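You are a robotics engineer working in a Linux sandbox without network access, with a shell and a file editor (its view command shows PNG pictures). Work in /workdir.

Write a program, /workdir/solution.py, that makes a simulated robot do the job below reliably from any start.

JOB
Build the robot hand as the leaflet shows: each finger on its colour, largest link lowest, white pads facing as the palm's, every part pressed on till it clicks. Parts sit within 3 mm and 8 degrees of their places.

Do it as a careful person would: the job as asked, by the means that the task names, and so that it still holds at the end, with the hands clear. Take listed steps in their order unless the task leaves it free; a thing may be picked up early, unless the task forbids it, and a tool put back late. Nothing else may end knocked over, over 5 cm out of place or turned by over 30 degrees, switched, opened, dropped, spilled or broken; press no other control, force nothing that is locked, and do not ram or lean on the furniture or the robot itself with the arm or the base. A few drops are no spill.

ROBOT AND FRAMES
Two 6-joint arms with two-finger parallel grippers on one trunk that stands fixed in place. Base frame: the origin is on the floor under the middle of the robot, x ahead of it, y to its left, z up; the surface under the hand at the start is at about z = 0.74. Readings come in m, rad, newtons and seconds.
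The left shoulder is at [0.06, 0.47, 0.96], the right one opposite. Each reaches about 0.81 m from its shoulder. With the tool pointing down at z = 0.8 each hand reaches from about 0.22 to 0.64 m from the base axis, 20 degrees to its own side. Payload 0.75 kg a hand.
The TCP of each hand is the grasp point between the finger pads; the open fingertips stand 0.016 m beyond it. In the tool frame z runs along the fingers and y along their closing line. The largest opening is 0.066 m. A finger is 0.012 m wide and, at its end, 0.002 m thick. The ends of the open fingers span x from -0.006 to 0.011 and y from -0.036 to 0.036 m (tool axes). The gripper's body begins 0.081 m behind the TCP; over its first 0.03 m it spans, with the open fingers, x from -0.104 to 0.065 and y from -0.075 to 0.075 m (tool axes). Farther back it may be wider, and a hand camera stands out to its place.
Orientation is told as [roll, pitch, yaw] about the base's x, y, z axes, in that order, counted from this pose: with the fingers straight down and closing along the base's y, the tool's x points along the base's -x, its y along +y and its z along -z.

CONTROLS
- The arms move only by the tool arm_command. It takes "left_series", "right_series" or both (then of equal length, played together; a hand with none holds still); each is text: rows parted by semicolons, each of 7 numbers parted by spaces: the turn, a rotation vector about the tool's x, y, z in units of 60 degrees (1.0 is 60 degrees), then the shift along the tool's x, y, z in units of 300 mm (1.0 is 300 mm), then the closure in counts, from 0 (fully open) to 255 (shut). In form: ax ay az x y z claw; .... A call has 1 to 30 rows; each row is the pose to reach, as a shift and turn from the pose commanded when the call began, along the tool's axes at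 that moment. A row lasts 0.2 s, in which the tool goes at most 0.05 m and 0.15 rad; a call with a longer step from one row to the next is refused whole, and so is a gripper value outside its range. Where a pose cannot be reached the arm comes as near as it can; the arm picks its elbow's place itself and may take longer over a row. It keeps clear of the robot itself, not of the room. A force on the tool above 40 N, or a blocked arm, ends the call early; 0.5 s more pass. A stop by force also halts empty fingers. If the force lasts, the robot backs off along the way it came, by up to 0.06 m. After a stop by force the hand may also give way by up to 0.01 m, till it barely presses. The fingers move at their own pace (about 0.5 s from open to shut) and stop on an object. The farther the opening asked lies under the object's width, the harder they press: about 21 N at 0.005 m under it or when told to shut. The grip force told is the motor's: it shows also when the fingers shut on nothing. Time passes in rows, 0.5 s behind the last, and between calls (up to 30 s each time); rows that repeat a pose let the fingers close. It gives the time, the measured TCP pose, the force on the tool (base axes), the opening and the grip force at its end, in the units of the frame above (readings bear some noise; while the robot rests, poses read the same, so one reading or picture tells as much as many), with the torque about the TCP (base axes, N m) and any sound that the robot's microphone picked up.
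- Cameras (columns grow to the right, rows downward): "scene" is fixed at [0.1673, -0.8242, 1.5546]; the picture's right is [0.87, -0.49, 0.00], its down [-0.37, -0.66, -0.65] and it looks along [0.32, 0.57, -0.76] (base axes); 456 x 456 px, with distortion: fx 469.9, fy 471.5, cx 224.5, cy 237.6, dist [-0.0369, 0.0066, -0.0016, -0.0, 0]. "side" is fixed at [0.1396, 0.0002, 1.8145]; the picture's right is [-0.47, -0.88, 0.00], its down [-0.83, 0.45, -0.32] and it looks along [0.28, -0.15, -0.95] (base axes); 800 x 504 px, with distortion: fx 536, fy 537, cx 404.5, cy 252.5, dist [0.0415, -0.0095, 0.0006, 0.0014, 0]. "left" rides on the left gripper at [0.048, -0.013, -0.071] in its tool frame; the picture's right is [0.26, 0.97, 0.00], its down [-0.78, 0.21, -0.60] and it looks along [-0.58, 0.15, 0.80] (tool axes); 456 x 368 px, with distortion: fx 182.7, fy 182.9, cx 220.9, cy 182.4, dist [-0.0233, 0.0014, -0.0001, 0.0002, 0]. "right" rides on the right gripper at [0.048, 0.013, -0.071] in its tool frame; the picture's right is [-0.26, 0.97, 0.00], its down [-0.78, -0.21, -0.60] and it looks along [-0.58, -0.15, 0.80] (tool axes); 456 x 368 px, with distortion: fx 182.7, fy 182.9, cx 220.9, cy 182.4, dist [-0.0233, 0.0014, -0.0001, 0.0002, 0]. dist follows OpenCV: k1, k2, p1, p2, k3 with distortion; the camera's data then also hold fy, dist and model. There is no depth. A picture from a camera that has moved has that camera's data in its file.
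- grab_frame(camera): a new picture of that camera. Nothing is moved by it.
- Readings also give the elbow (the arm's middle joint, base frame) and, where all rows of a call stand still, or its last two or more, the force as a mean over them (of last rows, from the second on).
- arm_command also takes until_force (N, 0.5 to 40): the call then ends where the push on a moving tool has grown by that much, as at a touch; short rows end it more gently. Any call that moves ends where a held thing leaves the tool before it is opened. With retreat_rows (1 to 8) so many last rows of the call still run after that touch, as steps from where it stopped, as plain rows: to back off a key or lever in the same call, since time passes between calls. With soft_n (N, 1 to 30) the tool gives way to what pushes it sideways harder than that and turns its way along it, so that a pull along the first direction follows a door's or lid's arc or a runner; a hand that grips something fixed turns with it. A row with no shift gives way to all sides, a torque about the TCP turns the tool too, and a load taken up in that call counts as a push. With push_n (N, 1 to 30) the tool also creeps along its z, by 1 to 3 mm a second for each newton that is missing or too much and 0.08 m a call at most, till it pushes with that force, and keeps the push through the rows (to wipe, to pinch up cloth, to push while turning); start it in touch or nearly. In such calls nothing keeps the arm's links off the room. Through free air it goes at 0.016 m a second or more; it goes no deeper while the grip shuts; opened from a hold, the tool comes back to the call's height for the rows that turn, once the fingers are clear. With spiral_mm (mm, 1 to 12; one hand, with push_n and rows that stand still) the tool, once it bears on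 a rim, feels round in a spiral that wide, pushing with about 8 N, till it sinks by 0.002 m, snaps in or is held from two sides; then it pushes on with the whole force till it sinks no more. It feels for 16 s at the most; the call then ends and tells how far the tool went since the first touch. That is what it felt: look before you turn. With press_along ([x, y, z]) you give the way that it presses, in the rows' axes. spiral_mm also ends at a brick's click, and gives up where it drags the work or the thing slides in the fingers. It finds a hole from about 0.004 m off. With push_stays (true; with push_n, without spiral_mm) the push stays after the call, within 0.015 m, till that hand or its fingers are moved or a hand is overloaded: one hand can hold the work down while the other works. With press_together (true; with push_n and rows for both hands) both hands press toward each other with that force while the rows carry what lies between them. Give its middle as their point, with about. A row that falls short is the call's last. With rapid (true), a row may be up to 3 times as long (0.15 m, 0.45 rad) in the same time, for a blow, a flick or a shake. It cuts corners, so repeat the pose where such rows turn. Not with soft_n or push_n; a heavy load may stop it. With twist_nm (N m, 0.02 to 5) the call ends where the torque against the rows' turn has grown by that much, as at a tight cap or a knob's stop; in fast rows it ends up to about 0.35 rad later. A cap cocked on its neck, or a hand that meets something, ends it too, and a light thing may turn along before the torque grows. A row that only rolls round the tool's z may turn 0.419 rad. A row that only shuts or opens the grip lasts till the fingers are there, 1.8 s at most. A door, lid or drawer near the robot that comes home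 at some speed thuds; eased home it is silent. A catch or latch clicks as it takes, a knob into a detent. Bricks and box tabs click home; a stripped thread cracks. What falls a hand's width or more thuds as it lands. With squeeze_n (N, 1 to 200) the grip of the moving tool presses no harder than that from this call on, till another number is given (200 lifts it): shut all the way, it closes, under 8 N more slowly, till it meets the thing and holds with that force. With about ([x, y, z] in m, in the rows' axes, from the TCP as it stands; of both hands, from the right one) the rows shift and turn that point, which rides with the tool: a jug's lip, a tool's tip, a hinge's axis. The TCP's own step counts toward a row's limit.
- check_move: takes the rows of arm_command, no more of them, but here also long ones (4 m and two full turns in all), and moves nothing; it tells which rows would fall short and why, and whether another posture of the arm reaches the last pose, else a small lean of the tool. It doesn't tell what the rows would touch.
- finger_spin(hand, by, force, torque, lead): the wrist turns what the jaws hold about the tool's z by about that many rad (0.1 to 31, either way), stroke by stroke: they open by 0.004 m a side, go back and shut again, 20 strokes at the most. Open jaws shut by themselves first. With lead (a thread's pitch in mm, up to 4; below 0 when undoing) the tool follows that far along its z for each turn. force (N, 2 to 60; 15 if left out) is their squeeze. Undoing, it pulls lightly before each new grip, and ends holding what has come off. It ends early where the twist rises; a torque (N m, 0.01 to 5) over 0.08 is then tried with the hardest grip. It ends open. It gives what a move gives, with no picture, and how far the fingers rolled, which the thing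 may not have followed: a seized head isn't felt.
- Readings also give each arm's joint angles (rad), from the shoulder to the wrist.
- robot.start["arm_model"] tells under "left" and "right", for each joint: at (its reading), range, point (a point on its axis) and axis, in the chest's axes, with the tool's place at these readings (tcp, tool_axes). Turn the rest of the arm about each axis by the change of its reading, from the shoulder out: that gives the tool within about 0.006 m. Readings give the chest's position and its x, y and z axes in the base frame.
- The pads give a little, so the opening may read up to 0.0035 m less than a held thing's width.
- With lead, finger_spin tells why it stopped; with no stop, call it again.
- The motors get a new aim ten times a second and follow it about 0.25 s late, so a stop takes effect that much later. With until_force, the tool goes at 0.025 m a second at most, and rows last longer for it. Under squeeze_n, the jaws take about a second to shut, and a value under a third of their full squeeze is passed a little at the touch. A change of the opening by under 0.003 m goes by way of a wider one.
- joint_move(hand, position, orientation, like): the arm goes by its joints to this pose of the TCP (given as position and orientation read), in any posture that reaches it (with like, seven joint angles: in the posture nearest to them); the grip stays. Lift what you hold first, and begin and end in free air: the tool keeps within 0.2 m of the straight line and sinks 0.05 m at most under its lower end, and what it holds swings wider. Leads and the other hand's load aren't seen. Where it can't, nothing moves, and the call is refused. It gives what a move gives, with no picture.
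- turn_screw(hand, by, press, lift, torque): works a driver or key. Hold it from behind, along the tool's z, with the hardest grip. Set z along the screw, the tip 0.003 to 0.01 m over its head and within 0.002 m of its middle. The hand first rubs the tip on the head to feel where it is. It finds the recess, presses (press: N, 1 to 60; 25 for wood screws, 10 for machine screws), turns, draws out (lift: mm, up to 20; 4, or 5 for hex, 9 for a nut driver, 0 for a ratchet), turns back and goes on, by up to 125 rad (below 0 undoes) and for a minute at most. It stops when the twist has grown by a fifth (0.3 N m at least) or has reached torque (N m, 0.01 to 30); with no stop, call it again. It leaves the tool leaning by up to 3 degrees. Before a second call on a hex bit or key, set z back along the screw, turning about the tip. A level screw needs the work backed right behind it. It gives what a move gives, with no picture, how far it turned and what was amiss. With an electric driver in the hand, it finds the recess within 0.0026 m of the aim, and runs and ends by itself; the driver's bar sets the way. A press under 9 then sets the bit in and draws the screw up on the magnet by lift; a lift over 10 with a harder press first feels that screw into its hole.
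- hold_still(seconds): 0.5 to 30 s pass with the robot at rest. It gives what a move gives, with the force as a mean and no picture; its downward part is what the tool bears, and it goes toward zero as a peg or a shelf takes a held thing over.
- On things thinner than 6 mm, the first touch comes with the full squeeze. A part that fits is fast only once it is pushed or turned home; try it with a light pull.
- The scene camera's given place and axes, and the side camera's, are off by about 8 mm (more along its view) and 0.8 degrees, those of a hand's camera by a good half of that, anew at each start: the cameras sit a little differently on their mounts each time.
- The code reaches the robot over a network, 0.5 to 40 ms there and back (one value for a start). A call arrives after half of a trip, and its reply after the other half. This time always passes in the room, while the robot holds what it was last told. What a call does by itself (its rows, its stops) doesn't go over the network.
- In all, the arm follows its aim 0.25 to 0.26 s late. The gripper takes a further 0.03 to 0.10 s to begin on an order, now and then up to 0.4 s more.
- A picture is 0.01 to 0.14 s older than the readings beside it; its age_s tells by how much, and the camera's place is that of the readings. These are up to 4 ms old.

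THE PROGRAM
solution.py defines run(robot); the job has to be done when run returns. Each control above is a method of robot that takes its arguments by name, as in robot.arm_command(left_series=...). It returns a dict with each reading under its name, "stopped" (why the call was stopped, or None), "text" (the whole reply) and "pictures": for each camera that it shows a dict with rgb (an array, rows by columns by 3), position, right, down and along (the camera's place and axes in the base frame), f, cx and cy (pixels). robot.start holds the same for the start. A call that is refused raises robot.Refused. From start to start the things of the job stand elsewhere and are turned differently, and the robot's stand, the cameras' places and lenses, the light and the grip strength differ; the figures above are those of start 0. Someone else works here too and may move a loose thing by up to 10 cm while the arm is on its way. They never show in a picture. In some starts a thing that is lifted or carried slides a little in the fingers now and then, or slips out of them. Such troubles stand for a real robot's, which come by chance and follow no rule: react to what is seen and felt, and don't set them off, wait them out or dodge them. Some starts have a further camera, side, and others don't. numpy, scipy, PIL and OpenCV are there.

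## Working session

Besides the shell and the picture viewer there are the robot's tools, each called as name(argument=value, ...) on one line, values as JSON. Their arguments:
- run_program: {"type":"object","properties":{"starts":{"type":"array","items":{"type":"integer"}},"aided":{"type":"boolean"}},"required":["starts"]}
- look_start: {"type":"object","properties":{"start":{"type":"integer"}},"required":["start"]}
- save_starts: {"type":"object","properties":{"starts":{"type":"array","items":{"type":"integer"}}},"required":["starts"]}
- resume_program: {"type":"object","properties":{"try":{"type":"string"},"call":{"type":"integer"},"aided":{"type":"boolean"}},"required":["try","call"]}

Start 0 reads:
time_s: 0.0
left_position: [0.329, 0.1292, 1.0464]
left_orientation: [0.012, 0.009, -0.003]
left_ft_force: [-0.2, 0.5, 0.0]
left_wrist_torque: [-0.03, 0.02, 0.02]
left_finger_gap: 0.0659
left_finger_force: 0.1
left_joint angles: [0.902, 0.271, 0.0, 1.257, 0.0, 1.63, 0.899]
left_elbow: [0.1453, 0.3632, 1.2324]
right_position: [0.4274, -0.2785, 1.0304]
right_orientation: [-0.007, 0.014, 0.002]
right_ft_force: [0.4, 0.1, -0.4]
right_wrist_torque: [-0.01, 0.02, 0.0]
right_finger_gap: 0.0657
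right_finger_force: 0.0
right_joint angles: [0.482, 0.199, 0.0, 1.412, 0.0, 1.546, 0.478]
right_elbow: [0.1658, -0.416, 1.2425]
chest position: [-0.0, -0.0, 0.96]
chest axes: [[1.0, -0.0004, 0.0], [0.0004, 1.0, 0.0], [0.0, 0.0, 1.0]]
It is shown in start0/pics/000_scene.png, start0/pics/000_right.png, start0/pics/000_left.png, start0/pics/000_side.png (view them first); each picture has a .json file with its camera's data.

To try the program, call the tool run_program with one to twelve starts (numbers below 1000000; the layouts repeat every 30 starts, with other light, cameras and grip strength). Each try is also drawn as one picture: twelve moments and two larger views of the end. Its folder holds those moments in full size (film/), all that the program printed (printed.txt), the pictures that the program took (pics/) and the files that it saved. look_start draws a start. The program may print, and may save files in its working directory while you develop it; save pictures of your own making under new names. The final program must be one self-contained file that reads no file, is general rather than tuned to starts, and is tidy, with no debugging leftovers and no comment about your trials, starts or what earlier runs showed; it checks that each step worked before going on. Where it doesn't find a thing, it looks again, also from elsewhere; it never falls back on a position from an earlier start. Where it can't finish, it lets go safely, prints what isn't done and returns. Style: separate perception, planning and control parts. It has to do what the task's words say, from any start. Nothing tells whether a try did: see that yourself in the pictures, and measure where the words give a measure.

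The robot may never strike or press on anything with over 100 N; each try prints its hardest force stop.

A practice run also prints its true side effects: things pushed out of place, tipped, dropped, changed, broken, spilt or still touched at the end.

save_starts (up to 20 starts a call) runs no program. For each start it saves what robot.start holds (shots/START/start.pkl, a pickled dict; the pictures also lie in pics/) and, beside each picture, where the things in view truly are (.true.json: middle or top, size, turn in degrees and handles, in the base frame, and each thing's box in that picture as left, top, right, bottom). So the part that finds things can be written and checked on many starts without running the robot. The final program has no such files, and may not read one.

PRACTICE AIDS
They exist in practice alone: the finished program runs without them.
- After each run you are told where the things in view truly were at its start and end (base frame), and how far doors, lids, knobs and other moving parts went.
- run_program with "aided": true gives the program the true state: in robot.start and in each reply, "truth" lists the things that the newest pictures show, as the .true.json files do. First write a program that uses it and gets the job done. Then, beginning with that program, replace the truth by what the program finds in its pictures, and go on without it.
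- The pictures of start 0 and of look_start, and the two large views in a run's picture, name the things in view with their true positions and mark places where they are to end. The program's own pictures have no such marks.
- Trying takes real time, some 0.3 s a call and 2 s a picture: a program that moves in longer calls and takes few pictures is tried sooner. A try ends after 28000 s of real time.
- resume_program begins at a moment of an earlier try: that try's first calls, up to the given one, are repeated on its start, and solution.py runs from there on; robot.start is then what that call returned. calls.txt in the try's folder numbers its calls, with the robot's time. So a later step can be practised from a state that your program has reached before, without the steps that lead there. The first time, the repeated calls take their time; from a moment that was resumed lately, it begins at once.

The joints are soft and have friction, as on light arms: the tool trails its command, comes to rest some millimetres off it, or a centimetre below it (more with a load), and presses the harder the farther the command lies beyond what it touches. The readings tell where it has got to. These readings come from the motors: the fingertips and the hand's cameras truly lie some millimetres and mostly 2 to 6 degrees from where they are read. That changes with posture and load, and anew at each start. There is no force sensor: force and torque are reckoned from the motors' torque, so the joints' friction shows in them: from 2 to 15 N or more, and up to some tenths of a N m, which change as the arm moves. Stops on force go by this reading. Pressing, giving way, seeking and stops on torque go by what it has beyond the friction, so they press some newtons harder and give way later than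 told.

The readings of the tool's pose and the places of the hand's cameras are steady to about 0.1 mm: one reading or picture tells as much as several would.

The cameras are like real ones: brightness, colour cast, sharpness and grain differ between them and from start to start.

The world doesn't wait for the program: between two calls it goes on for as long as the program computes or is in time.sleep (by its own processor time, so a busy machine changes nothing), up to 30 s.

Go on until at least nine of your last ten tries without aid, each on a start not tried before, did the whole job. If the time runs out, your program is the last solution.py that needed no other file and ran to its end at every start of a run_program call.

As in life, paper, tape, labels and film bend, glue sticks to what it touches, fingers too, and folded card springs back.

```bash
cd /workdir; ls -laR . | head -60; nproc; free -g; python3 -c "import sys, numpy, scipy, cv2, PIL; print(sys.version, numpy.__version__, scipy.__version__, cv2.__version__, PIL.__version__)"; for f in start0/pics/*.json; do echo $f; cat $f; echo; done
```

```text
.:
total 16
drwxr-xr-x  4 agent agent 4096 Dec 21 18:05 .
drwxr-xr-x 22 root  root  4096 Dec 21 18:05 ..
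drwxr-xr-x  2 agent agent 4096 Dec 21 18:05 pics
drwxr-xr-x  3 agent agent 4096 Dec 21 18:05 start0

./pics:
total 8
drwxr-xr-x 2 agent agent 4096 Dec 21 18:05 .
drwxr-xr-x 4 agent agent 4096 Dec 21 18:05 ..

./start0:
total 12
drwxr-xr-x 3 agent agent 4096 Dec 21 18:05 .
drwxr-xr-x 4 agent agent 4096 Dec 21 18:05 ..
drwxr-xr-x 2 agent agent 4096 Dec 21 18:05 pics

./start0/pics:
total 1216
drwxr-xr-x 2 agent agent   4096 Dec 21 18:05 .
drwxr-xr-x 3 agent agent   4096 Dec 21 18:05 ..
-rw-r--r-- 1 agent agent    276 Jan  1  1970 000_left.json
-rw-r--r-- 1 agent agent 194189 Jan  1  1970 000_left.png
-rw-r--r-- 1 agent agent    278 Jan  1  1970 000_right.json
-rw-r--r-- 1 agent agent 221717 Jan  1  1970 000_right.png
-rw-r--r-- 1 agent agent    276 Jan  1  1970 000_scene.json
-rw-r--r-- 1 agent agent 301824 Jan  1  1970 000_scene.png
-rw-r--r-- 1 agent agent    274 Jan  1  1970 000_side.json
-rw-r--r-- 1 agent agent 493426 Jan  1  1970 000_side.png
2
               total        used        free      shared  buff/cache   available
Mem:               3           0           3           0           0           3
Swap:              0           0           0
3.13.15 (main, Aug  5 2026, 12:25:43) [GCC 15.3.0] 2.3.5 1.16.1 4.12.0 12.3.0
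start0/pics/000_left.json
{"position": [0.2818, 0.1161, 1.1175], "right": [-0.2508, 0.9679, 0.0141], "down": [0.7824, 0.1941, 0.5918], "along": [0.5701, 0.1595, -0.8059], "f": 182.7, "cx": 220.9, "cy": 182.4, "fy": 182.9, "dist": [-0.0233, 0.0014, -0.0001, 0.0002, 0], "model": "radial", "age_s": 0.05}
start0/pics/000_right.json
{"position": [0.3803, -0.2647, 1.1017], "right": [0.2557, 0.9666, -0.0114], "down": [0.784, -0.2005, 0.5875], "along": [0.5656, -0.1591, -0.8092], "f": 182.7, "cx": 220.9, "cy": 182.4, "fy": 182.9, "dist": [-0.0233, 0.0014, -0.0001, 0.0002, 0], "model": "radial", "age_s": 0.02}
start0/pics/000_scene.json
{"position": [0.1673, -0.8242, 1.5546], "right": [0.8699, -0.4933, 0.0], "down": [-0.3744, -0.6601, -0.6512], "along": [0.3212, 0.5665, -0.7589], "f": 469.9, "cx": 224.5, "cy": 237.6, "fy": 471.5, "dist": [-0.0369, 0.0066, -0.0016, -0.0, 0], "model": "radial", "age_s": 0.079}
start0/pics/000_side.json
{"position": [0.1396, 0.0002, 1.8145], "right": [-0.4749, -0.88, 0.0], "down": [-0.8336, 0.4498, -0.3205], "along": [0.282, -0.1522, -0.9473], "f": 536.0, "cx": 404.5, "cy": 252.5, "fy": 537.0, "dist": [0.0415, -0.0095, 0.0006, 0.0014, 0], "model": "radial", "age_s": 0.085}
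```

View /workdir/start0/pics/000_scene.png

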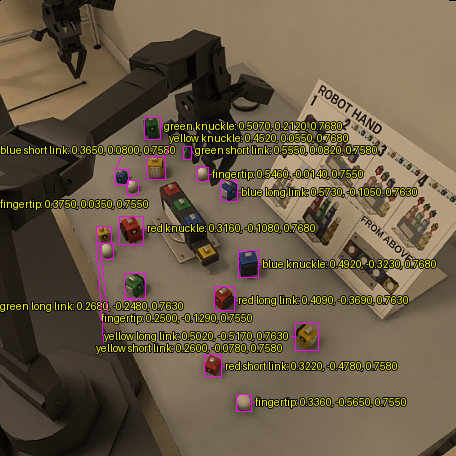

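View /workdir/start0/pics/000_side.png

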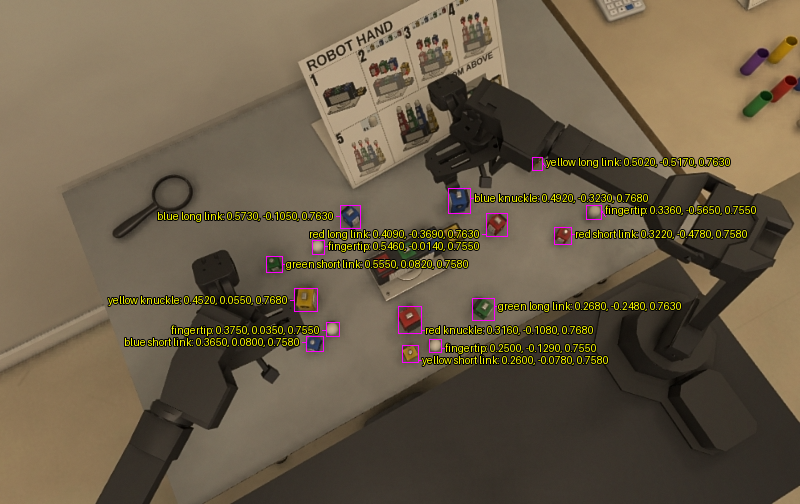

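View /workdir/start0/pics/000_left.png

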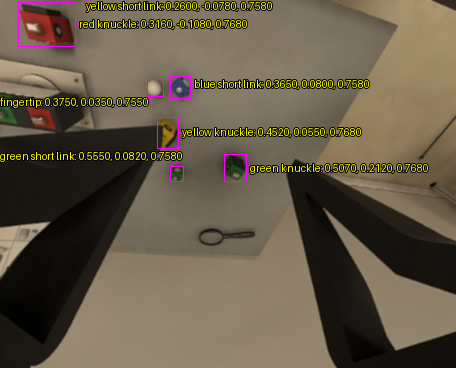

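View /workdir/start0/pics/000_right.png

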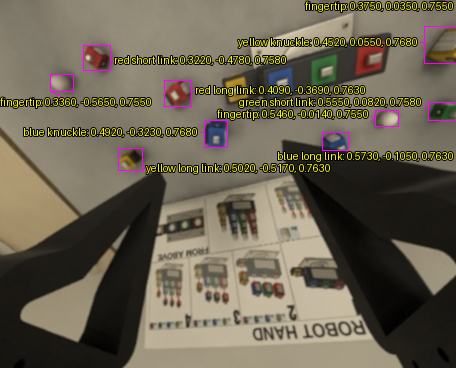

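save_starts(starts=[0,1,2,3,4,5,6,7,8,9,10,11,12,13,14,15,16,17,18,19])

```text
shots/0: start.pkl, pics/000_scene.true.json, pics/000_right.true.json, pics/000_left.true.json, pics/000_side.true.json
shots/1: start.pkl, pics/000_scene.true.json, pics/000_right.true.json, pics/000_left.true.json, pics/000_side.true.json
shots/2: start.pkl, pics/000_scene.true.json, pics/000_right.true.json, pics/000_left.true.json, pics/000_side.true.json
shots/3: start.pkl, pics/000_scene.true.json, pics/000_right.true.json, pics/000_left.true.json, pics/000_side.true.json
shots/4: start.pkl, pics/000_scene.true.json, pics/000_right.true.json, pics/000_left.true.json, pics/000_side.true.json
shots/5: start.pkl, pics/000_scene.true.json, pics/000_right.true.json, pics/000_left.true.json, pics/000_side.true.json
shots/6: start.pkl, pics/000_scene.true.json, pics/000_right.true.json, pics/000_left.true.json, pics/000_side.true.json
shots/7: start.pkl, pics/000_scene.true.json, pics/000_right.true.json, pics/000_left.true.json, pics/000_side.true.json
shots/8: start.pkl, pics/000_scene.true.json, pics/000_right.true.json, pics/000_left.true.json, pics/000_side.true.json
shots/9: start.pkl, pics/000_scene.true.json, pics/000_right.true.json, pics/000_left.true.json, pics/000_side.true.json
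shots/10: start.pkl, pics/000_scene.true.json, pics/000_right.true.json, pics/000_left.true.json, pics/000_side.true.json
shots/11: start.pkl, pics/000_scene.true.json, pics/000_right.true.json, pics/000_left.true.json, pics/000_side.true.json
shots/12: start.pkl, pics/000_scene.true.json, pics/000_right.true.json, pics/000_left.true.json, pics/000_side.true.json
shots/13: start.pkl, pics/000_scene.true.json, pics/000_right.true.json, pics/000_left.true.json, pics/000_side.true.json
shots/14: start.pkl, pics/000_scene.true.json, pics/000_right.true.json, pics/000_left.true.json, pics/000_side.true.json
shots/15: start.pkl, pics/000_scene.true.json, pics/000_right.true.json, pics/000_left.true.json, pics/000_side.true.json
shots/16: start.pkl, pics/000_scene.true.json, pics/000_right.true.json, pics/000_left.true.json, pics/000_side.true.json
shots/17: start.pkl, pics/000_scene.true.json, pics/000_right.true.json, pics/000_left.true.json, pics/000_side.true.json
shots/18: start.pkl, pics/000_scene.true.json, pics/000_right.true.json, pics/000_left.true.json, pics/000_side.true.json
shots/19: start.pkl, pics/000_scene.true.json, pics/000_right.true.json, pics/000_left.true.json, pics/000_side.true.json
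```

```bash
cd /workdir; ls -la shots/0 shots/0/pics; cat shots/0/pics/000_scene.true.json; echo; python3 -c "
import pickle
s=pickle.load(open('shots/0/start.pkl','rb'))
for k,v in s.items():
    if k=='pictures':
        for c,p in v.items(): print(c,{a:(b if a!='rgb' else b.shape) for a,b in p.items()})
    else: print(k,':',v)
"
```

```text
shots/0:
total 2792
drwxr-xr-x  3 agent agent    4096 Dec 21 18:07 .
drwxr-xr-x 22 agent agent    4096 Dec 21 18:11 ..
drwxr-xr-x  2 agent agent    4096 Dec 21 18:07 pics
-rw-r--r--  1 agent agent 2845764 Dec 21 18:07 start.pkl

shots/0/pics:
total 1188
drwxr-xr-x 2 agent agent   4096 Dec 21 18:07 .
drwxr-xr-x 3 agent agent   4096 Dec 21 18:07 ..
-rw-r--r-- 1 agent agent    276 Jan  1  1970 000_left.json
-rw-r--r-- 1 agent agent 187885 Jan  1  1970 000_left.png
-rw-r--r-- 1 agent agent   2538 Jan  1  1970 000_left.true.json
-rw-r--r-- 1 agent agent    278 Jan  1  1970 000_right.json
-rw-r--r-- 1 agent agent 207221 Jan  1  1970 000_right.png
-rw-r--r-- 1 agent agent   2626 Jan  1  1970 000_right.true.json
-rw-r--r-- 1 agent agent    276 Jan  1  1970 000_scene.json
-rw-r--r-- 1 agent agent 283507 Jan  1  1970 000_scene.png
-rw-r--r-- 1 agent agent   2810 Jan  1  1970 000_scene.true.json
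-rw-r--r-- 1 agent agent    274 Jan  1  1970 000_side.json
-rw-r--r-- 1 agent agent 490285 Jan  1  1970 000_side.png
-rw-r--r-- 1 agent agent   2782 Jan  1  1970 000_side.true.json
{"time_s": 0.0, "things": [{"name": "red knuckle", "centre": [0.316, -0.108, 0.768], "size": [0.035, 0.039, 0.057], "yaw": 91.0, "tilt": 0, "foot_top_z": [0.74, 0.797], "box": [119, 216, 143, 244]}, {"name": "red long link", "centre": [0.409, -0.369, 0.763], "size": [0.028, 0.034, 0.047], "yaw": -165.0, "tilt": 0, "foot_top_z": [0.74, 0.787], "box": [214, 286, 234, 310]}, {"name": "red short link", "centre": [0.322, -0.478, 0.758], "size": [0.024, 0.024, 0.036], "yaw": -147.0, "tilt": 0, "foot_top_z": [0.74, 0.776], "box": [204, 354, 221, 376]}, {"name": "fingertip", "centre": [0.375, 0.035, 0.755], "size": [0.024, 0.024, 0.03], "yaw": -175.0, "tilt": 0, "foot_top_z": [0.74, 0.77], "box": [127, 180, 138, 194]}, {"name": "green knuckle", "centre": [0.507, 0.212, 0.768], "size": [0.035, 0.039, 0.057], "yaw": 69.0, "tilt": 0, "foot_top_z": [0.74, 0.797], "box": [144, 117, 160, 139]}, {"name": "green long link", "centre": [0.268, -0.248, 0.763], "size": [0.028, 0.034, 0.047], "yaw": -65.0, "tilt": 0, "foot_top_z": [0.74, 0.787], "box": [124, 273, 145, 298]}, {"name": "green short link", "centre": [0.555, 0.082, 0.758], "size": [0.024, 0.024, 0.036], "yaw": -100.0, "tilt": 0, "foot_top_z": [0.74, 0.776], "box": [183, 146, 191, 159]}, {"name": "fingertip", "centre": [0.336, -0.565, 0.755], "size": [0.024, 0.024, 0.03], "yaw": -128.0, "tilt": 0, "foot_top_z": [0.74, 0.77], "box": [236, 394, 251, 411]}, {"name": "blue knuckle", "centre": [0.492, -0.323, 0.768], "size": [0.035, 0.039, 0.057], "yaw": 162.0, "tilt": 0, "foot_top_z": [0.74, 0.797], "box": [238, 250, 258, 277]}, {"name": "blue long link",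 "centre": [0.573, -0.105, 0.763], "size": [0.028, 0.034, 0.047], "yaw": -73.0, "tilt": 0, "foot_top_z": [0.74, 0.787], "box": [221, 180, 237, 201]}, {"name": "blue short link", "centre": [0.365, 0.08, 0.758], "size": [0.024, 0.024, 0.036], "yaw": -134.0, "tilt": 0, "foot_top_z": [0.74, 0.776], "box": [115, 169, 128, 184]}, {"name": "fingertip", "centre": [0.25, -0.129, 0.755], "size": [0.024, 0.024, 0.03], "yaw": 157.0, "tilt": 0, "foot_top_z": [0.74, 0.77], "box": [101, 243, 113, 259]}, {"name": "yellow knuckle", "centre": [0.452, 0.055, 0.768], "size": [0.035, 0.039, 0.057], "yaw": -32.0, "tilt": 0, "foot_top_z": [0.74, 0.797], "box": [147, 156, 165, 179]}, {"name": "yellow long link", "centre": [0.502, -0.517, 0.763], "size": [0.028, 0.034, 0.047], "yaw": 13.0, "tilt": 0, "foot_top_z": [0.74, 0.787], "box": [295, 323, 318, 350]}, {"name": "yellow short link", "centre": [0.26, -0.078, 0.758], "size": [0.024, 0.024, 0.036], "yaw": 88.0, "tilt": 0, "foot_top_z": [0.74, 0.776], "box": [96, 226, 111, 243]}, {"name": "fingertip", "centre": [0.546, -0.014, 0.755], "size": [0.024, 0.024, 0.03], "yaw": -15.0, "tilt": 0, "foot_top_z": [0.74, 0.77], "box": [197, 167, 208, 181]}]}
stopped : None
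text : time_s: 0.0
left_position: [0.329, 0.1292, 1.0464]
left_orientation: [0.012, 0.009, -0.003]
left_ft_force: [-0.2, 0.5, 0.0]
left_wrist_torque: [-0.03, 0.02, 0.02]
left_finger_gap: 0.0659
left_finger_force: 0.1
left_joint angles: [0.902, 0.271, 0.0, 1.257, 0.0, 1.63, 0.899]
left_elbow: [0.1453, 0.3632, 1.2324]
right_position: [0.4274, -0.2785, 1.0304]
right_orientation: [-0.007, 0.014, 0.002]
right_ft_force: [0.4, 0.1, -0.4]
right_wrist_torque: [-0.01, 0.02, 0.0]
right_finger_gap: 0.0657
right_finger_force: 0.0
right_joint angles: [0.482, 0.199, 0.0, 1.412, 0.0, 1.546, 0.478]
right_elbow: [0.1658, -0.416, 1.2425]
chest position: [-0.0, -0.0, 0.96]
chest axes: [[1.0, -0.0004, 0.0], [0.0004, 1.0, 0.0], [0.0, 0.0, 1.0]]
time_s : 0.0
left_position : [0.329, 0.1292, 1.0464]
left_orientation : [0.012, 0.009, -0.003]
left_ft_force : [-0.2, 0.5, 0.0]
left_wrist_torque : [-0.03, 0.02, 0.02]
left_finger_gap : 0.0659
left_finger_force : 0.1
left_joint angles : [0.902, 0.271, 0.0, 1.257, 0.0, 1.63, 0.899]
left_elbow : [0.1453, 0.3632, 1.2324]
right_position : [0.4274, -0.2785, 1.0304]
right_orientation : [-0.007, 0.014, 0.002]
right_ft_force : [0.4, 0.1, -0.4]
right_wrist_torque : [-0.01, 0.02, 0.0]
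right_finger_gap : 0.0657
right_finger_force : 0.0
right_joint angles : [0.482, 0.199, 0.0, 1.412, 0.0, 1.546, 0.478]
right_elbow : [0.1658, -0.416, 1.2425]
chest position : [-0.0, -0.0, 0.96]
chest axes : [[1.0, -0.0004, 0.0], [0.0004, 1.0, 0.0], [0.0, 0.0, 1.0]]
scene {'position': array([ 0.1673, -0.8242,  1.5546]), 'right': array([ 0.8699, -0.4933,  0.    ]), 'down': array([-0.3744, -0.6601, -0.6512]), 'along': array([ 0.3212,  0.5665, -0.7589]), 'f': 469.9, 'cx': 224.5, 'cy': 237.6, 'fy': 471.5, 'dist': array([-0.0369,  0.0066, -0.0016, -0.    ,  0.    ]), 'model': 'radial', 'age_s': 0.079, 'rgb': (456, 456, 3)}
right {'position': array([ 0.3803, -0.2647,  1.1017]), 'right': array([ 0.2557,  0.9666, -0.0114]), 'down': array([ 0.784 , -0.2005,  0.5875]), 'along': array([ 0.5656, -0.1591, -0.8092]), 'f': 182.7, 'cx': 220.9, 'cy': 182.4, 'fy': 182.9, 'dist': array([-0.0233,  0.0014, -0.0001,  0.0002,  0.    ]), 'model': 'radial', 'age_s': 0.02, 'rgb': (368, 456, 3)}
left {'position': array([0.2818, 0.1161, 1.1175]), 'right': array([-0.2508,  0.9679,  0.0141]), 'down': array([0.7824, 0.1941, 0.5918]), 'along': array([ 0.5701,  0.1595, -0.8059]), 'f': 182.7, 'cx': 220.9, 'cy': 182.4, 'fy': 182.9, 'dist': array([-0.0233,  0.0014, -0.0001,  0.0002,  0.    ]), 'model': 'radial', 'age_s': 0.05, 'rgb': (368, 456, 3)}
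side {'position': array([1.3960e-01, 2.0000e-04, 1.8145e+00]), 'right': array([-0.4749, -0.88  ,  0.    ]), 'down': array([-0.8336,  0.4498, -0.3205]), 'along': array([ 0.282 , -0.1522, -0.9473]), 'f': 536.0, 'cx': 404.5, 'cy': 252.5, 'fy': 537.0, 'dist': array([ 0.0415, -0.0095,  0.0006,  0.0014,  0.    ]), 'model': 'radial', 'age_s': 0.085, 'rgb': (504, 800, 3)}
arm_model : {'left': {'at': [0.90268, 0.26965, 0.0, 1.25751, 0.0, 1.63066, 0.89867], 'range': [[-3.05433, 3.05433], [-1.81514, 1.22173], [0.0, 0.0], [0.03491, 3.10669], [-3.05433, 3.05433], [-1.8326, 2.19911], [-3.05433, 3.05433]], 'point': [[0.06, 0.47, -0.048], [0.06, 0.47, 0.0], [0.06, 0.47, 0.0], [0.1451, 0.3622, 0.2733], [0.2689, 0.2053, 0.282], [0.3308, 0.1269, 0.2864], [0.3297, 0.1283, 0.1816]], 'axis': [[0.0, 0.0, -1.0], [0.785, 0.6195, 0.0], [0.0, 0.0, 0.0], [0.785, 0.6195, 0.0], [-0.6189, 0.7842, -0.0436], [0.785, 0.6195, -0.0001], [0.0101, -0.0128, 0.9999]], 'slides': [False, False, False, False, False, False, False], 'tcp': [0.3288, 0.1295, 0.0866], 'tool_axes': [[-1.0, 0.0033, 0.0094], [0.0034, 0.9999, 0.0127], [-0.0094, 0.0128, -0.9999]]}, 'right': {'at': [0.48084, 0.19949, 0.0, 1.41197, 0.0, 1.54636, 0.4777], 'range': [[-3.05433, 3.05433], [-1.81514, 1.22173], [0.0, 0.0], [0.03491, 3.10669], [-3.05433, 3.05433], [-1.8326, 2.19911], [-3.05433, 3.05433]], 'point': [[0.06, -0.47, -0.0481], [0.06, -0.47, 0.0], [0.06, -0.47, 0.0], [0.1645, -0.4155, 0.2822], [0.3416, -0.3231, 0.2741], [0.4302, -0.2768, 0.27], [0.4287, -0.2776, 0.1653]], 'axis': [[0.0, 0.0, 1.0], [-0.4625, 0.8866, 0.0], [0.0, 0.0, 0.0], [-0.4625, 0.8866, 0.0], [0.8859, 0.4622, -0.0408], [-0.4625, 0.8866, 0.0], [-0.0144, -0.0075, -0.9999]], 'slides': [False, False, False, False, False, False, False], 'tcp': [0.4274, -0.2783, 0.0703], 'tool_axes':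 [[-0.9999, -0.0023, 0.0136], [-0.0024, 1.0, -0.0074], [-0.0136, -0.0075, -0.9999]]}}
```

save_starts(starts=[20,21,22,23,24,25,26,27,28,29])

```text
shots/20: start.pkl, pics/000_scene.true.json, pics/000_right.true.json, pics/000_left.true.json, pics/000_side.true.json
shots/21: start.pkl, pics/000_scene.true.json, pics/000_right.true.json, pics/000_left.true.json, pics/000_side.true.json
shots/22: start.pkl, pics/000_scene.true.json, pics/000_right.true.json, pics/000_left.true.json, pics/000_side.true.json
shots/23: start.pkl, pics/000_scene.true.json, pics/000_right.true.json, pics/000_left.true.json, pics/000_side.true.json
shots/24: start.pkl, pics/000_scene.true.json, pics/000_right.true.json, pics/000_left.true.json, pics/000_side.true.json
shots/25: start.pkl, pics/000_scene.true.json, pics/000_right.true.json, pics/000_left.true.json, pics/000_side.true.json
shots/26: start.pkl, pics/000_scene.true.json, pics/000_right.true.json, pics/000_left.true.json, pics/000_side.true.json
shots/27: start.pkl, pics/000_scene.true.json, pics/000_right.true.json, pics/000_left.true.json, pics/000_side.true.json
shots/28: start.pkl, pics/000_scene.true.json, pics/000_right.true.json, pics/000_left.true.json, pics/000_side.true.json
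shots/29: start.pkl, pics/000_scene.true.json, pics/000_right.true.json, pics/000_left.true.json, pics/000_side.true.json
```

```bash
cd /workdir; mkdir -p v; cat > tools.py <<'E'
import pickle, json, numpy as np, cv2
def load(s): return pickle.load(open(f'/workdir/shots/{s}/start.pkl','rb'))
def truth(s):
    out={}
    import glob
    best=[]
    for f in glob.glob(f'/workdir/shots/{s}/pics/*.true.json'):
        for t in json.load(open(f))['things']:
            out[(t['name'],tuple(t['centre']))]=t
    return list(out.values())
def save(p,rgb,sc=1):
    if sc!=1: rgb=cv2.resize(rgb,None,fx=sc,fy=sc,interpolation=cv2.INTER_CUBIC)
    cv2.imwrite(p,rgb[...,::-1])
def sheet(ims,n):
    h=max(i.shape[0] for i in ims); w=max(i.shape[1] for i in ims)
    r=(len(ims)+n-1)//n
    o=np.zeros((r*h,n*w,3),np.uint8)
    for k,i in enumerate(ims): o[(k//n)*h:(k//n)*h+i.shape[0],(k%n)*w:(k%n)*w+i.shape[1]]=i
    return o
E
python3 -c "
from tools import *
s=load(0)
save('v/a.png',s['pictures']['scene']['rgb'],3)
save('v/b.png',s['pictures']['side']['rgb'][0:400,230:650],3.5)
save('v/c.png',s['pictures']['right']['rgb'],3)
for i in range(30):
    s=load(i); T=truth(i)
    print(i,list(s['pictures']),len(T),s['left_position'],s['right_position'],s['pictures']['scene']['position'],s['pictures']['scene']['f'], s['pictures']['left']['f'],s['chest position'], sorted(set(t['name'].split()[0] for t in T)), T[0]['foot_top_z'])
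"
```

```text
0 ['scene', 'right', 'left', 'side'] 16 [0.329, 0.1292, 1.0464] [0.4274, -0.2785, 1.0304] [ 0.1673 -0.8242  1.5546] 469.9 182.7 [-0.0, -0.0, 0.96] ['blue', 'fingertip', 'green', 'red', 'yellow'] [0.74, 0.797]
1 ['scene', 'right', 'left', 'side'] 16 [0.3269, 0.1331, 0.997] [0.3073, -0.175, 1.0927] [ 0.1839 -0.8152  1.4568] 407.8 182.7 [-0.0001, -0.0, 0.96] ['blue', 'fingertip', 'green', 'red', 'yellow'] [0.74, 0.797]
2 ['scene', 'right', 'left', 'side'] 16 [0.3084, 0.1725, 1.0738] [0.3124, -0.1648, 1.0494] [0.1867 0.7169 1.4766] 469.5 182.7 [0.0001, 0.0, 0.96] ['blue', 'fingertip', 'green', 'red', 'yellow'] [0.74, 0.797]
3 ['scene', 'right', 'left', 'side'] 16 [0.3575, 0.2153, 1.0394] [0.3343, -0.1112, 0.9962] [ 0.2163 -0.7475  1.3833] 455.0 182.7 [-0.0001, -0.0001, 0.96] ['blue', 'fingertip', 'green', 'red', 'yellow'] [0.74, 0.797]
4 ['scene', 'right', 'left', 'side'] 16 [0.3476, 0.0556, 0.9959] [0.3629, -0.2057, 0.9974] [-0.0257 -1.0674  1.5926] 575.2 182.7 [0.0002, 0.0001, 0.9599] ['blue', 'fingertip', 'green', 'red', 'yellow'] [0.74, 0.797]
5 ['scene', 'right', 'left', 'side'] 16 [0.2764, 0.0839, 1.069] [0.4404, -0.3194, 1.0225] [0.3505 0.5736 1.6917] 448.0 182.7 [-0.0001, 0.0, 0.96] ['blue', 'fingertip', 'green', 'red', 'yellow'] [0.74, 0.797]
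6 ['scene', 'right', 'left', 'side'] 16 [0.3475, 0.2316, 1.0277] [0.3316, -0.1195, 1.0254] [0.0902 0.7987 2.0024] 599.4 182.7 [-0.0001, 0.0, 0.9601] ['blue', 'fingertip', 'green', 'red', 'yellow'] [0.74, 0.797]
7 ['scene', 'right', 'left', 'side'] 16 [0.3352, 0.1081, 0.9963] [0.3145, -0.1613, 1.0789] [ 0.1615 -1.059   1.7947] 530.0 182.7 [0.0001, -0.0001, 0.9601] ['blue', 'fingertip', 'green', 'red', 'yellow'] [0.74, 0.797]
8 ['scene', 'right', 'left', 'side'] 16 [0.384, 0.2696, 1.0514] [0.3326, -0.1167, 1.0321] [-0.2529  0.5241  1.4179] 488.0 182.7 [-0.0001, -0.0001, 0.9599] ['blue', 'fingertip', 'green', 'red', 'yellow'] [0.74, 0.797]
9 ['scene', 'right', 'left', 'side'] 16 [0.2849, 0.0463, 1.0429] [0.3327, -0.2519, 1.0727] [ 0.0242 -1.2515  1.6293] 599.4 182.7 [0.0002, 0.0, 0.9601] ['blue', 'fingertip', 'green', 'red', 'yellow'] [0.74, 0.797]
10 ['scene', 'right', 'left', 'side'] 16 [0.2882, 0.0089, 1.0391] [0.4161, -0.3138, 1.0314] [-0.3295 -0.9977  1.6666] 599.4 182.7 [0.0001, 0.0, 0.9599] ['blue', 'fingertip', 'green', 'red', 'yellow'] [0.74, 0.797]
11 ['scene', 'right', 'left', 'side'] 16 [0.348, 0.0554, 0.9957] [0.3003, -0.1871, 1.0926] [ 0.056  -0.7877  1.5918] 398.3 182.7 [-0.0001, -0.0, 0.96] ['blue', 'fingertip', 'green', 'red', 'yellow'] [0.74, 0.797]
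12 ['scene', 'right', 'left', 'side'] 16 [0.3347, 0.1105, 0.996] [0.3072, -0.1744, 1.1082] [ 0.1981 -0.8427  1.4688] 497.6 182.7 [-0.0002, -0.0001, 0.9599] ['blue', 'fingertip', 'green', 'red', 'yellow'] [0.74, 0.797]
13 ['scene', 'right', 'left', 'side'] 16 [0.4218, 0.289, 1.0277] [0.3396, -0.0928, 0.9955] [ 0.1799 -0.8544  1.5719] 454.3 182.7 [-0.0, -0.0, 0.9598] ['blue', 'fingertip', 'green', 'red', 'yellow'] [0.74, 0.797]
14 ['scene', 'right', 'left', 'side'] 16 [0.3423, 0.084, 1.0163] [0.3675, -0.1976, 1.0276] [ 0.8141 -0.77    1.486 ] 440.1 182.7 [0.0001, 0.0001, 0.9599] ['blue', 'fingertip', 'green', 'red', 'yellow'] [0.74, 0.797]
15 ['scene', 'right', 'left', 'side'] 16 [0.3567, 0.2169, 1.0476] [0.2816, -0.0611, 1.0675] [ 0.806  -0.5062  1.5567] 429.5 182.7 [-0.0001, 0.0001, 0.96] ['blue', 'fingertip', 'green', 'red', 'yellow'] [0.74, 0.797]
16 ['scene', 'right', 'left', 'side'] 16 [0.2874, 0.0228, 1.0453] [0.3875, -0.3027, 1.0703] [-0.2584  0.3772  1.4029] 523.9 182.7 [0.0003, -0.0001, 0.9601] ['blue', 'fingertip', 'green', 'red', 'yellow'] [0.74, 0.797]
17 ['scene', 'right', 'left', 'side'] 16 [0.3221, 0.1449, 1.0483] [0.3238, -0.1395, 1.0299] [-0.2583  0.4068  1.8821] 599.4 182.7 [-0.0001, 0.0001, 0.96] ['blue', 'fingertip', 'green', 'red', 'yellow'] [0.74, 0.797]
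18 ['scene', 'right', 'left', 'side'] 16 [0.3175, 0.3255, 1.0438] [0.3525, -0.0202, 0.9952] [0.803  1.0275 1.6204] 599.4 182.7 [0.0, -0.0, 0.96] ['blue', 'fingertip', 'green', 'red', 'yellow'] [0.74, 0.797]
19 ['scene', 'right', 'left', 'side'] 16 [0.3268, 0.1343, 0.9969] [0.2999, -0.1857, 1.1178] [ 0.4507 -0.9433  1.5223] 465.5 182.7 [0.0, -0.0001, 0.9599] ['blue', 'fingertip', 'green', 'red', 'yellow'] [0.74, 0.797]
20 ['scene', 'right', 'left', 'side'] 16 [0.4025, 0.3201, 1.0827] [0.3441, -0.0755, 0.9958] [0.7498 0.7634 1.5039] 412.4 182.7 [0.0001, -0.0, 0.9601] ['blue', 'fingertip', 'green', 'red', 'yellow'] [0.74, 0.797]
21 ['scene', 'right', 'left', 'side'] 16 [0.3244, 0.1398, 1.0174] [0.368, -0.1962, 1.0381] [ 0.1327 -0.7851  1.397 ] 488.4 182.7 [-0.0001, 0.0001, 0.9599] ['blue', 'fingertip', 'green', 'red', 'yellow'] [0.74, 0.797]
22 ['scene', 'right', 'left', 'side'] 16 [0.3676, 0.1976, 0.9967] [0.3292, -0.1258, 0.9967] [-0.3044  0.3196  1.45  ] 414.0 182.7 [0.0, -0.0003, 0.96] ['blue', 'fingertip', 'green', 'red', 'yellow'] [0.74, 0.797]
23 ['scene', 'right', 'left', 'side'] 16 [0.3529, 0.293, 1.0962] [0.352, -0.0179, 0.9948] [ 0.8178 -0.4771  1.5788] 422.4 182.7 [0.0001, 0.0001, 0.96] ['blue', 'fingertip', 'green', 'red', 'yellow'] [0.74, 0.797]
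24 ['scene', 'right', 'left', 'side'] 16 [0.2898, 0.2039, 1.1174] [0.2792, -0.0709, 1.0657] [-0.032   1.1457  1.6018] 599.4 182.7 [0.0001, -0.0001, 0.9601] ['blue', 'fingertip', 'green', 'red', 'yellow'] [0.74, 0.797]
25 ['scene', 'right', 'left', 'side'] 16 [0.3138, 0.163, 1.1082] [0.3175, -0.1541, 1.0629] [ 0.7239 -0.6594  1.5349] 428.9 182.7 [0.0001, 0.0002, 0.9601] ['blue', 'fingertip', 'green', 'red', 'yellow'] [0.74, 0.797]
26 ['scene', 'right', 'left', 'side'] 16 [0.3516, 0.0303, 1.0257] [0.3087, -0.2821, 1.1248] [ 0.2031 -0.9516  1.4605] 410.8 182.7 [-0.0002, 0.0, 0.9601] ['blue', 'fingertip', 'green', 'red', 'yellow'] [0.74, 0.797]
27 ['scene', 'right', 'left', 'side'] 16 [0.397, 0.3022, 1.077] [0.2843, -0.0461, 1.0438] [ 0.2228 -0.7565  1.4205] 392.4 182.7 [0.0, 0.0001, 0.96] ['blue', 'fingertip', 'green', 'red', 'yellow'] [0.74, 0.797]
28 ['scene', 'right', 'left', 'side'] 16 [0.3472, 0.0584, 0.9956] [0.4235, -0.3181, 1.018] [-0.0908  0.3997  1.425 ] 519.9 182.7 [0.0001, -0.0001, 0.96] ['blue', 'fingertip', 'green', 'red', 'yellow'] [0.74, 0.797]
29 ['scene', 'right', 'left', 'side'] 16 [0.378, 0.1761, 0.9966] [0.3131, -0.1632, 1.0893] [ 0.2451 -1.0754  1.7936] 599.4 182.7 [0.0001, -0.0001, 0.9602] ['blue', 'fingertip', 'green', 'red', 'yellow'] [0.74, 0.797]
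```

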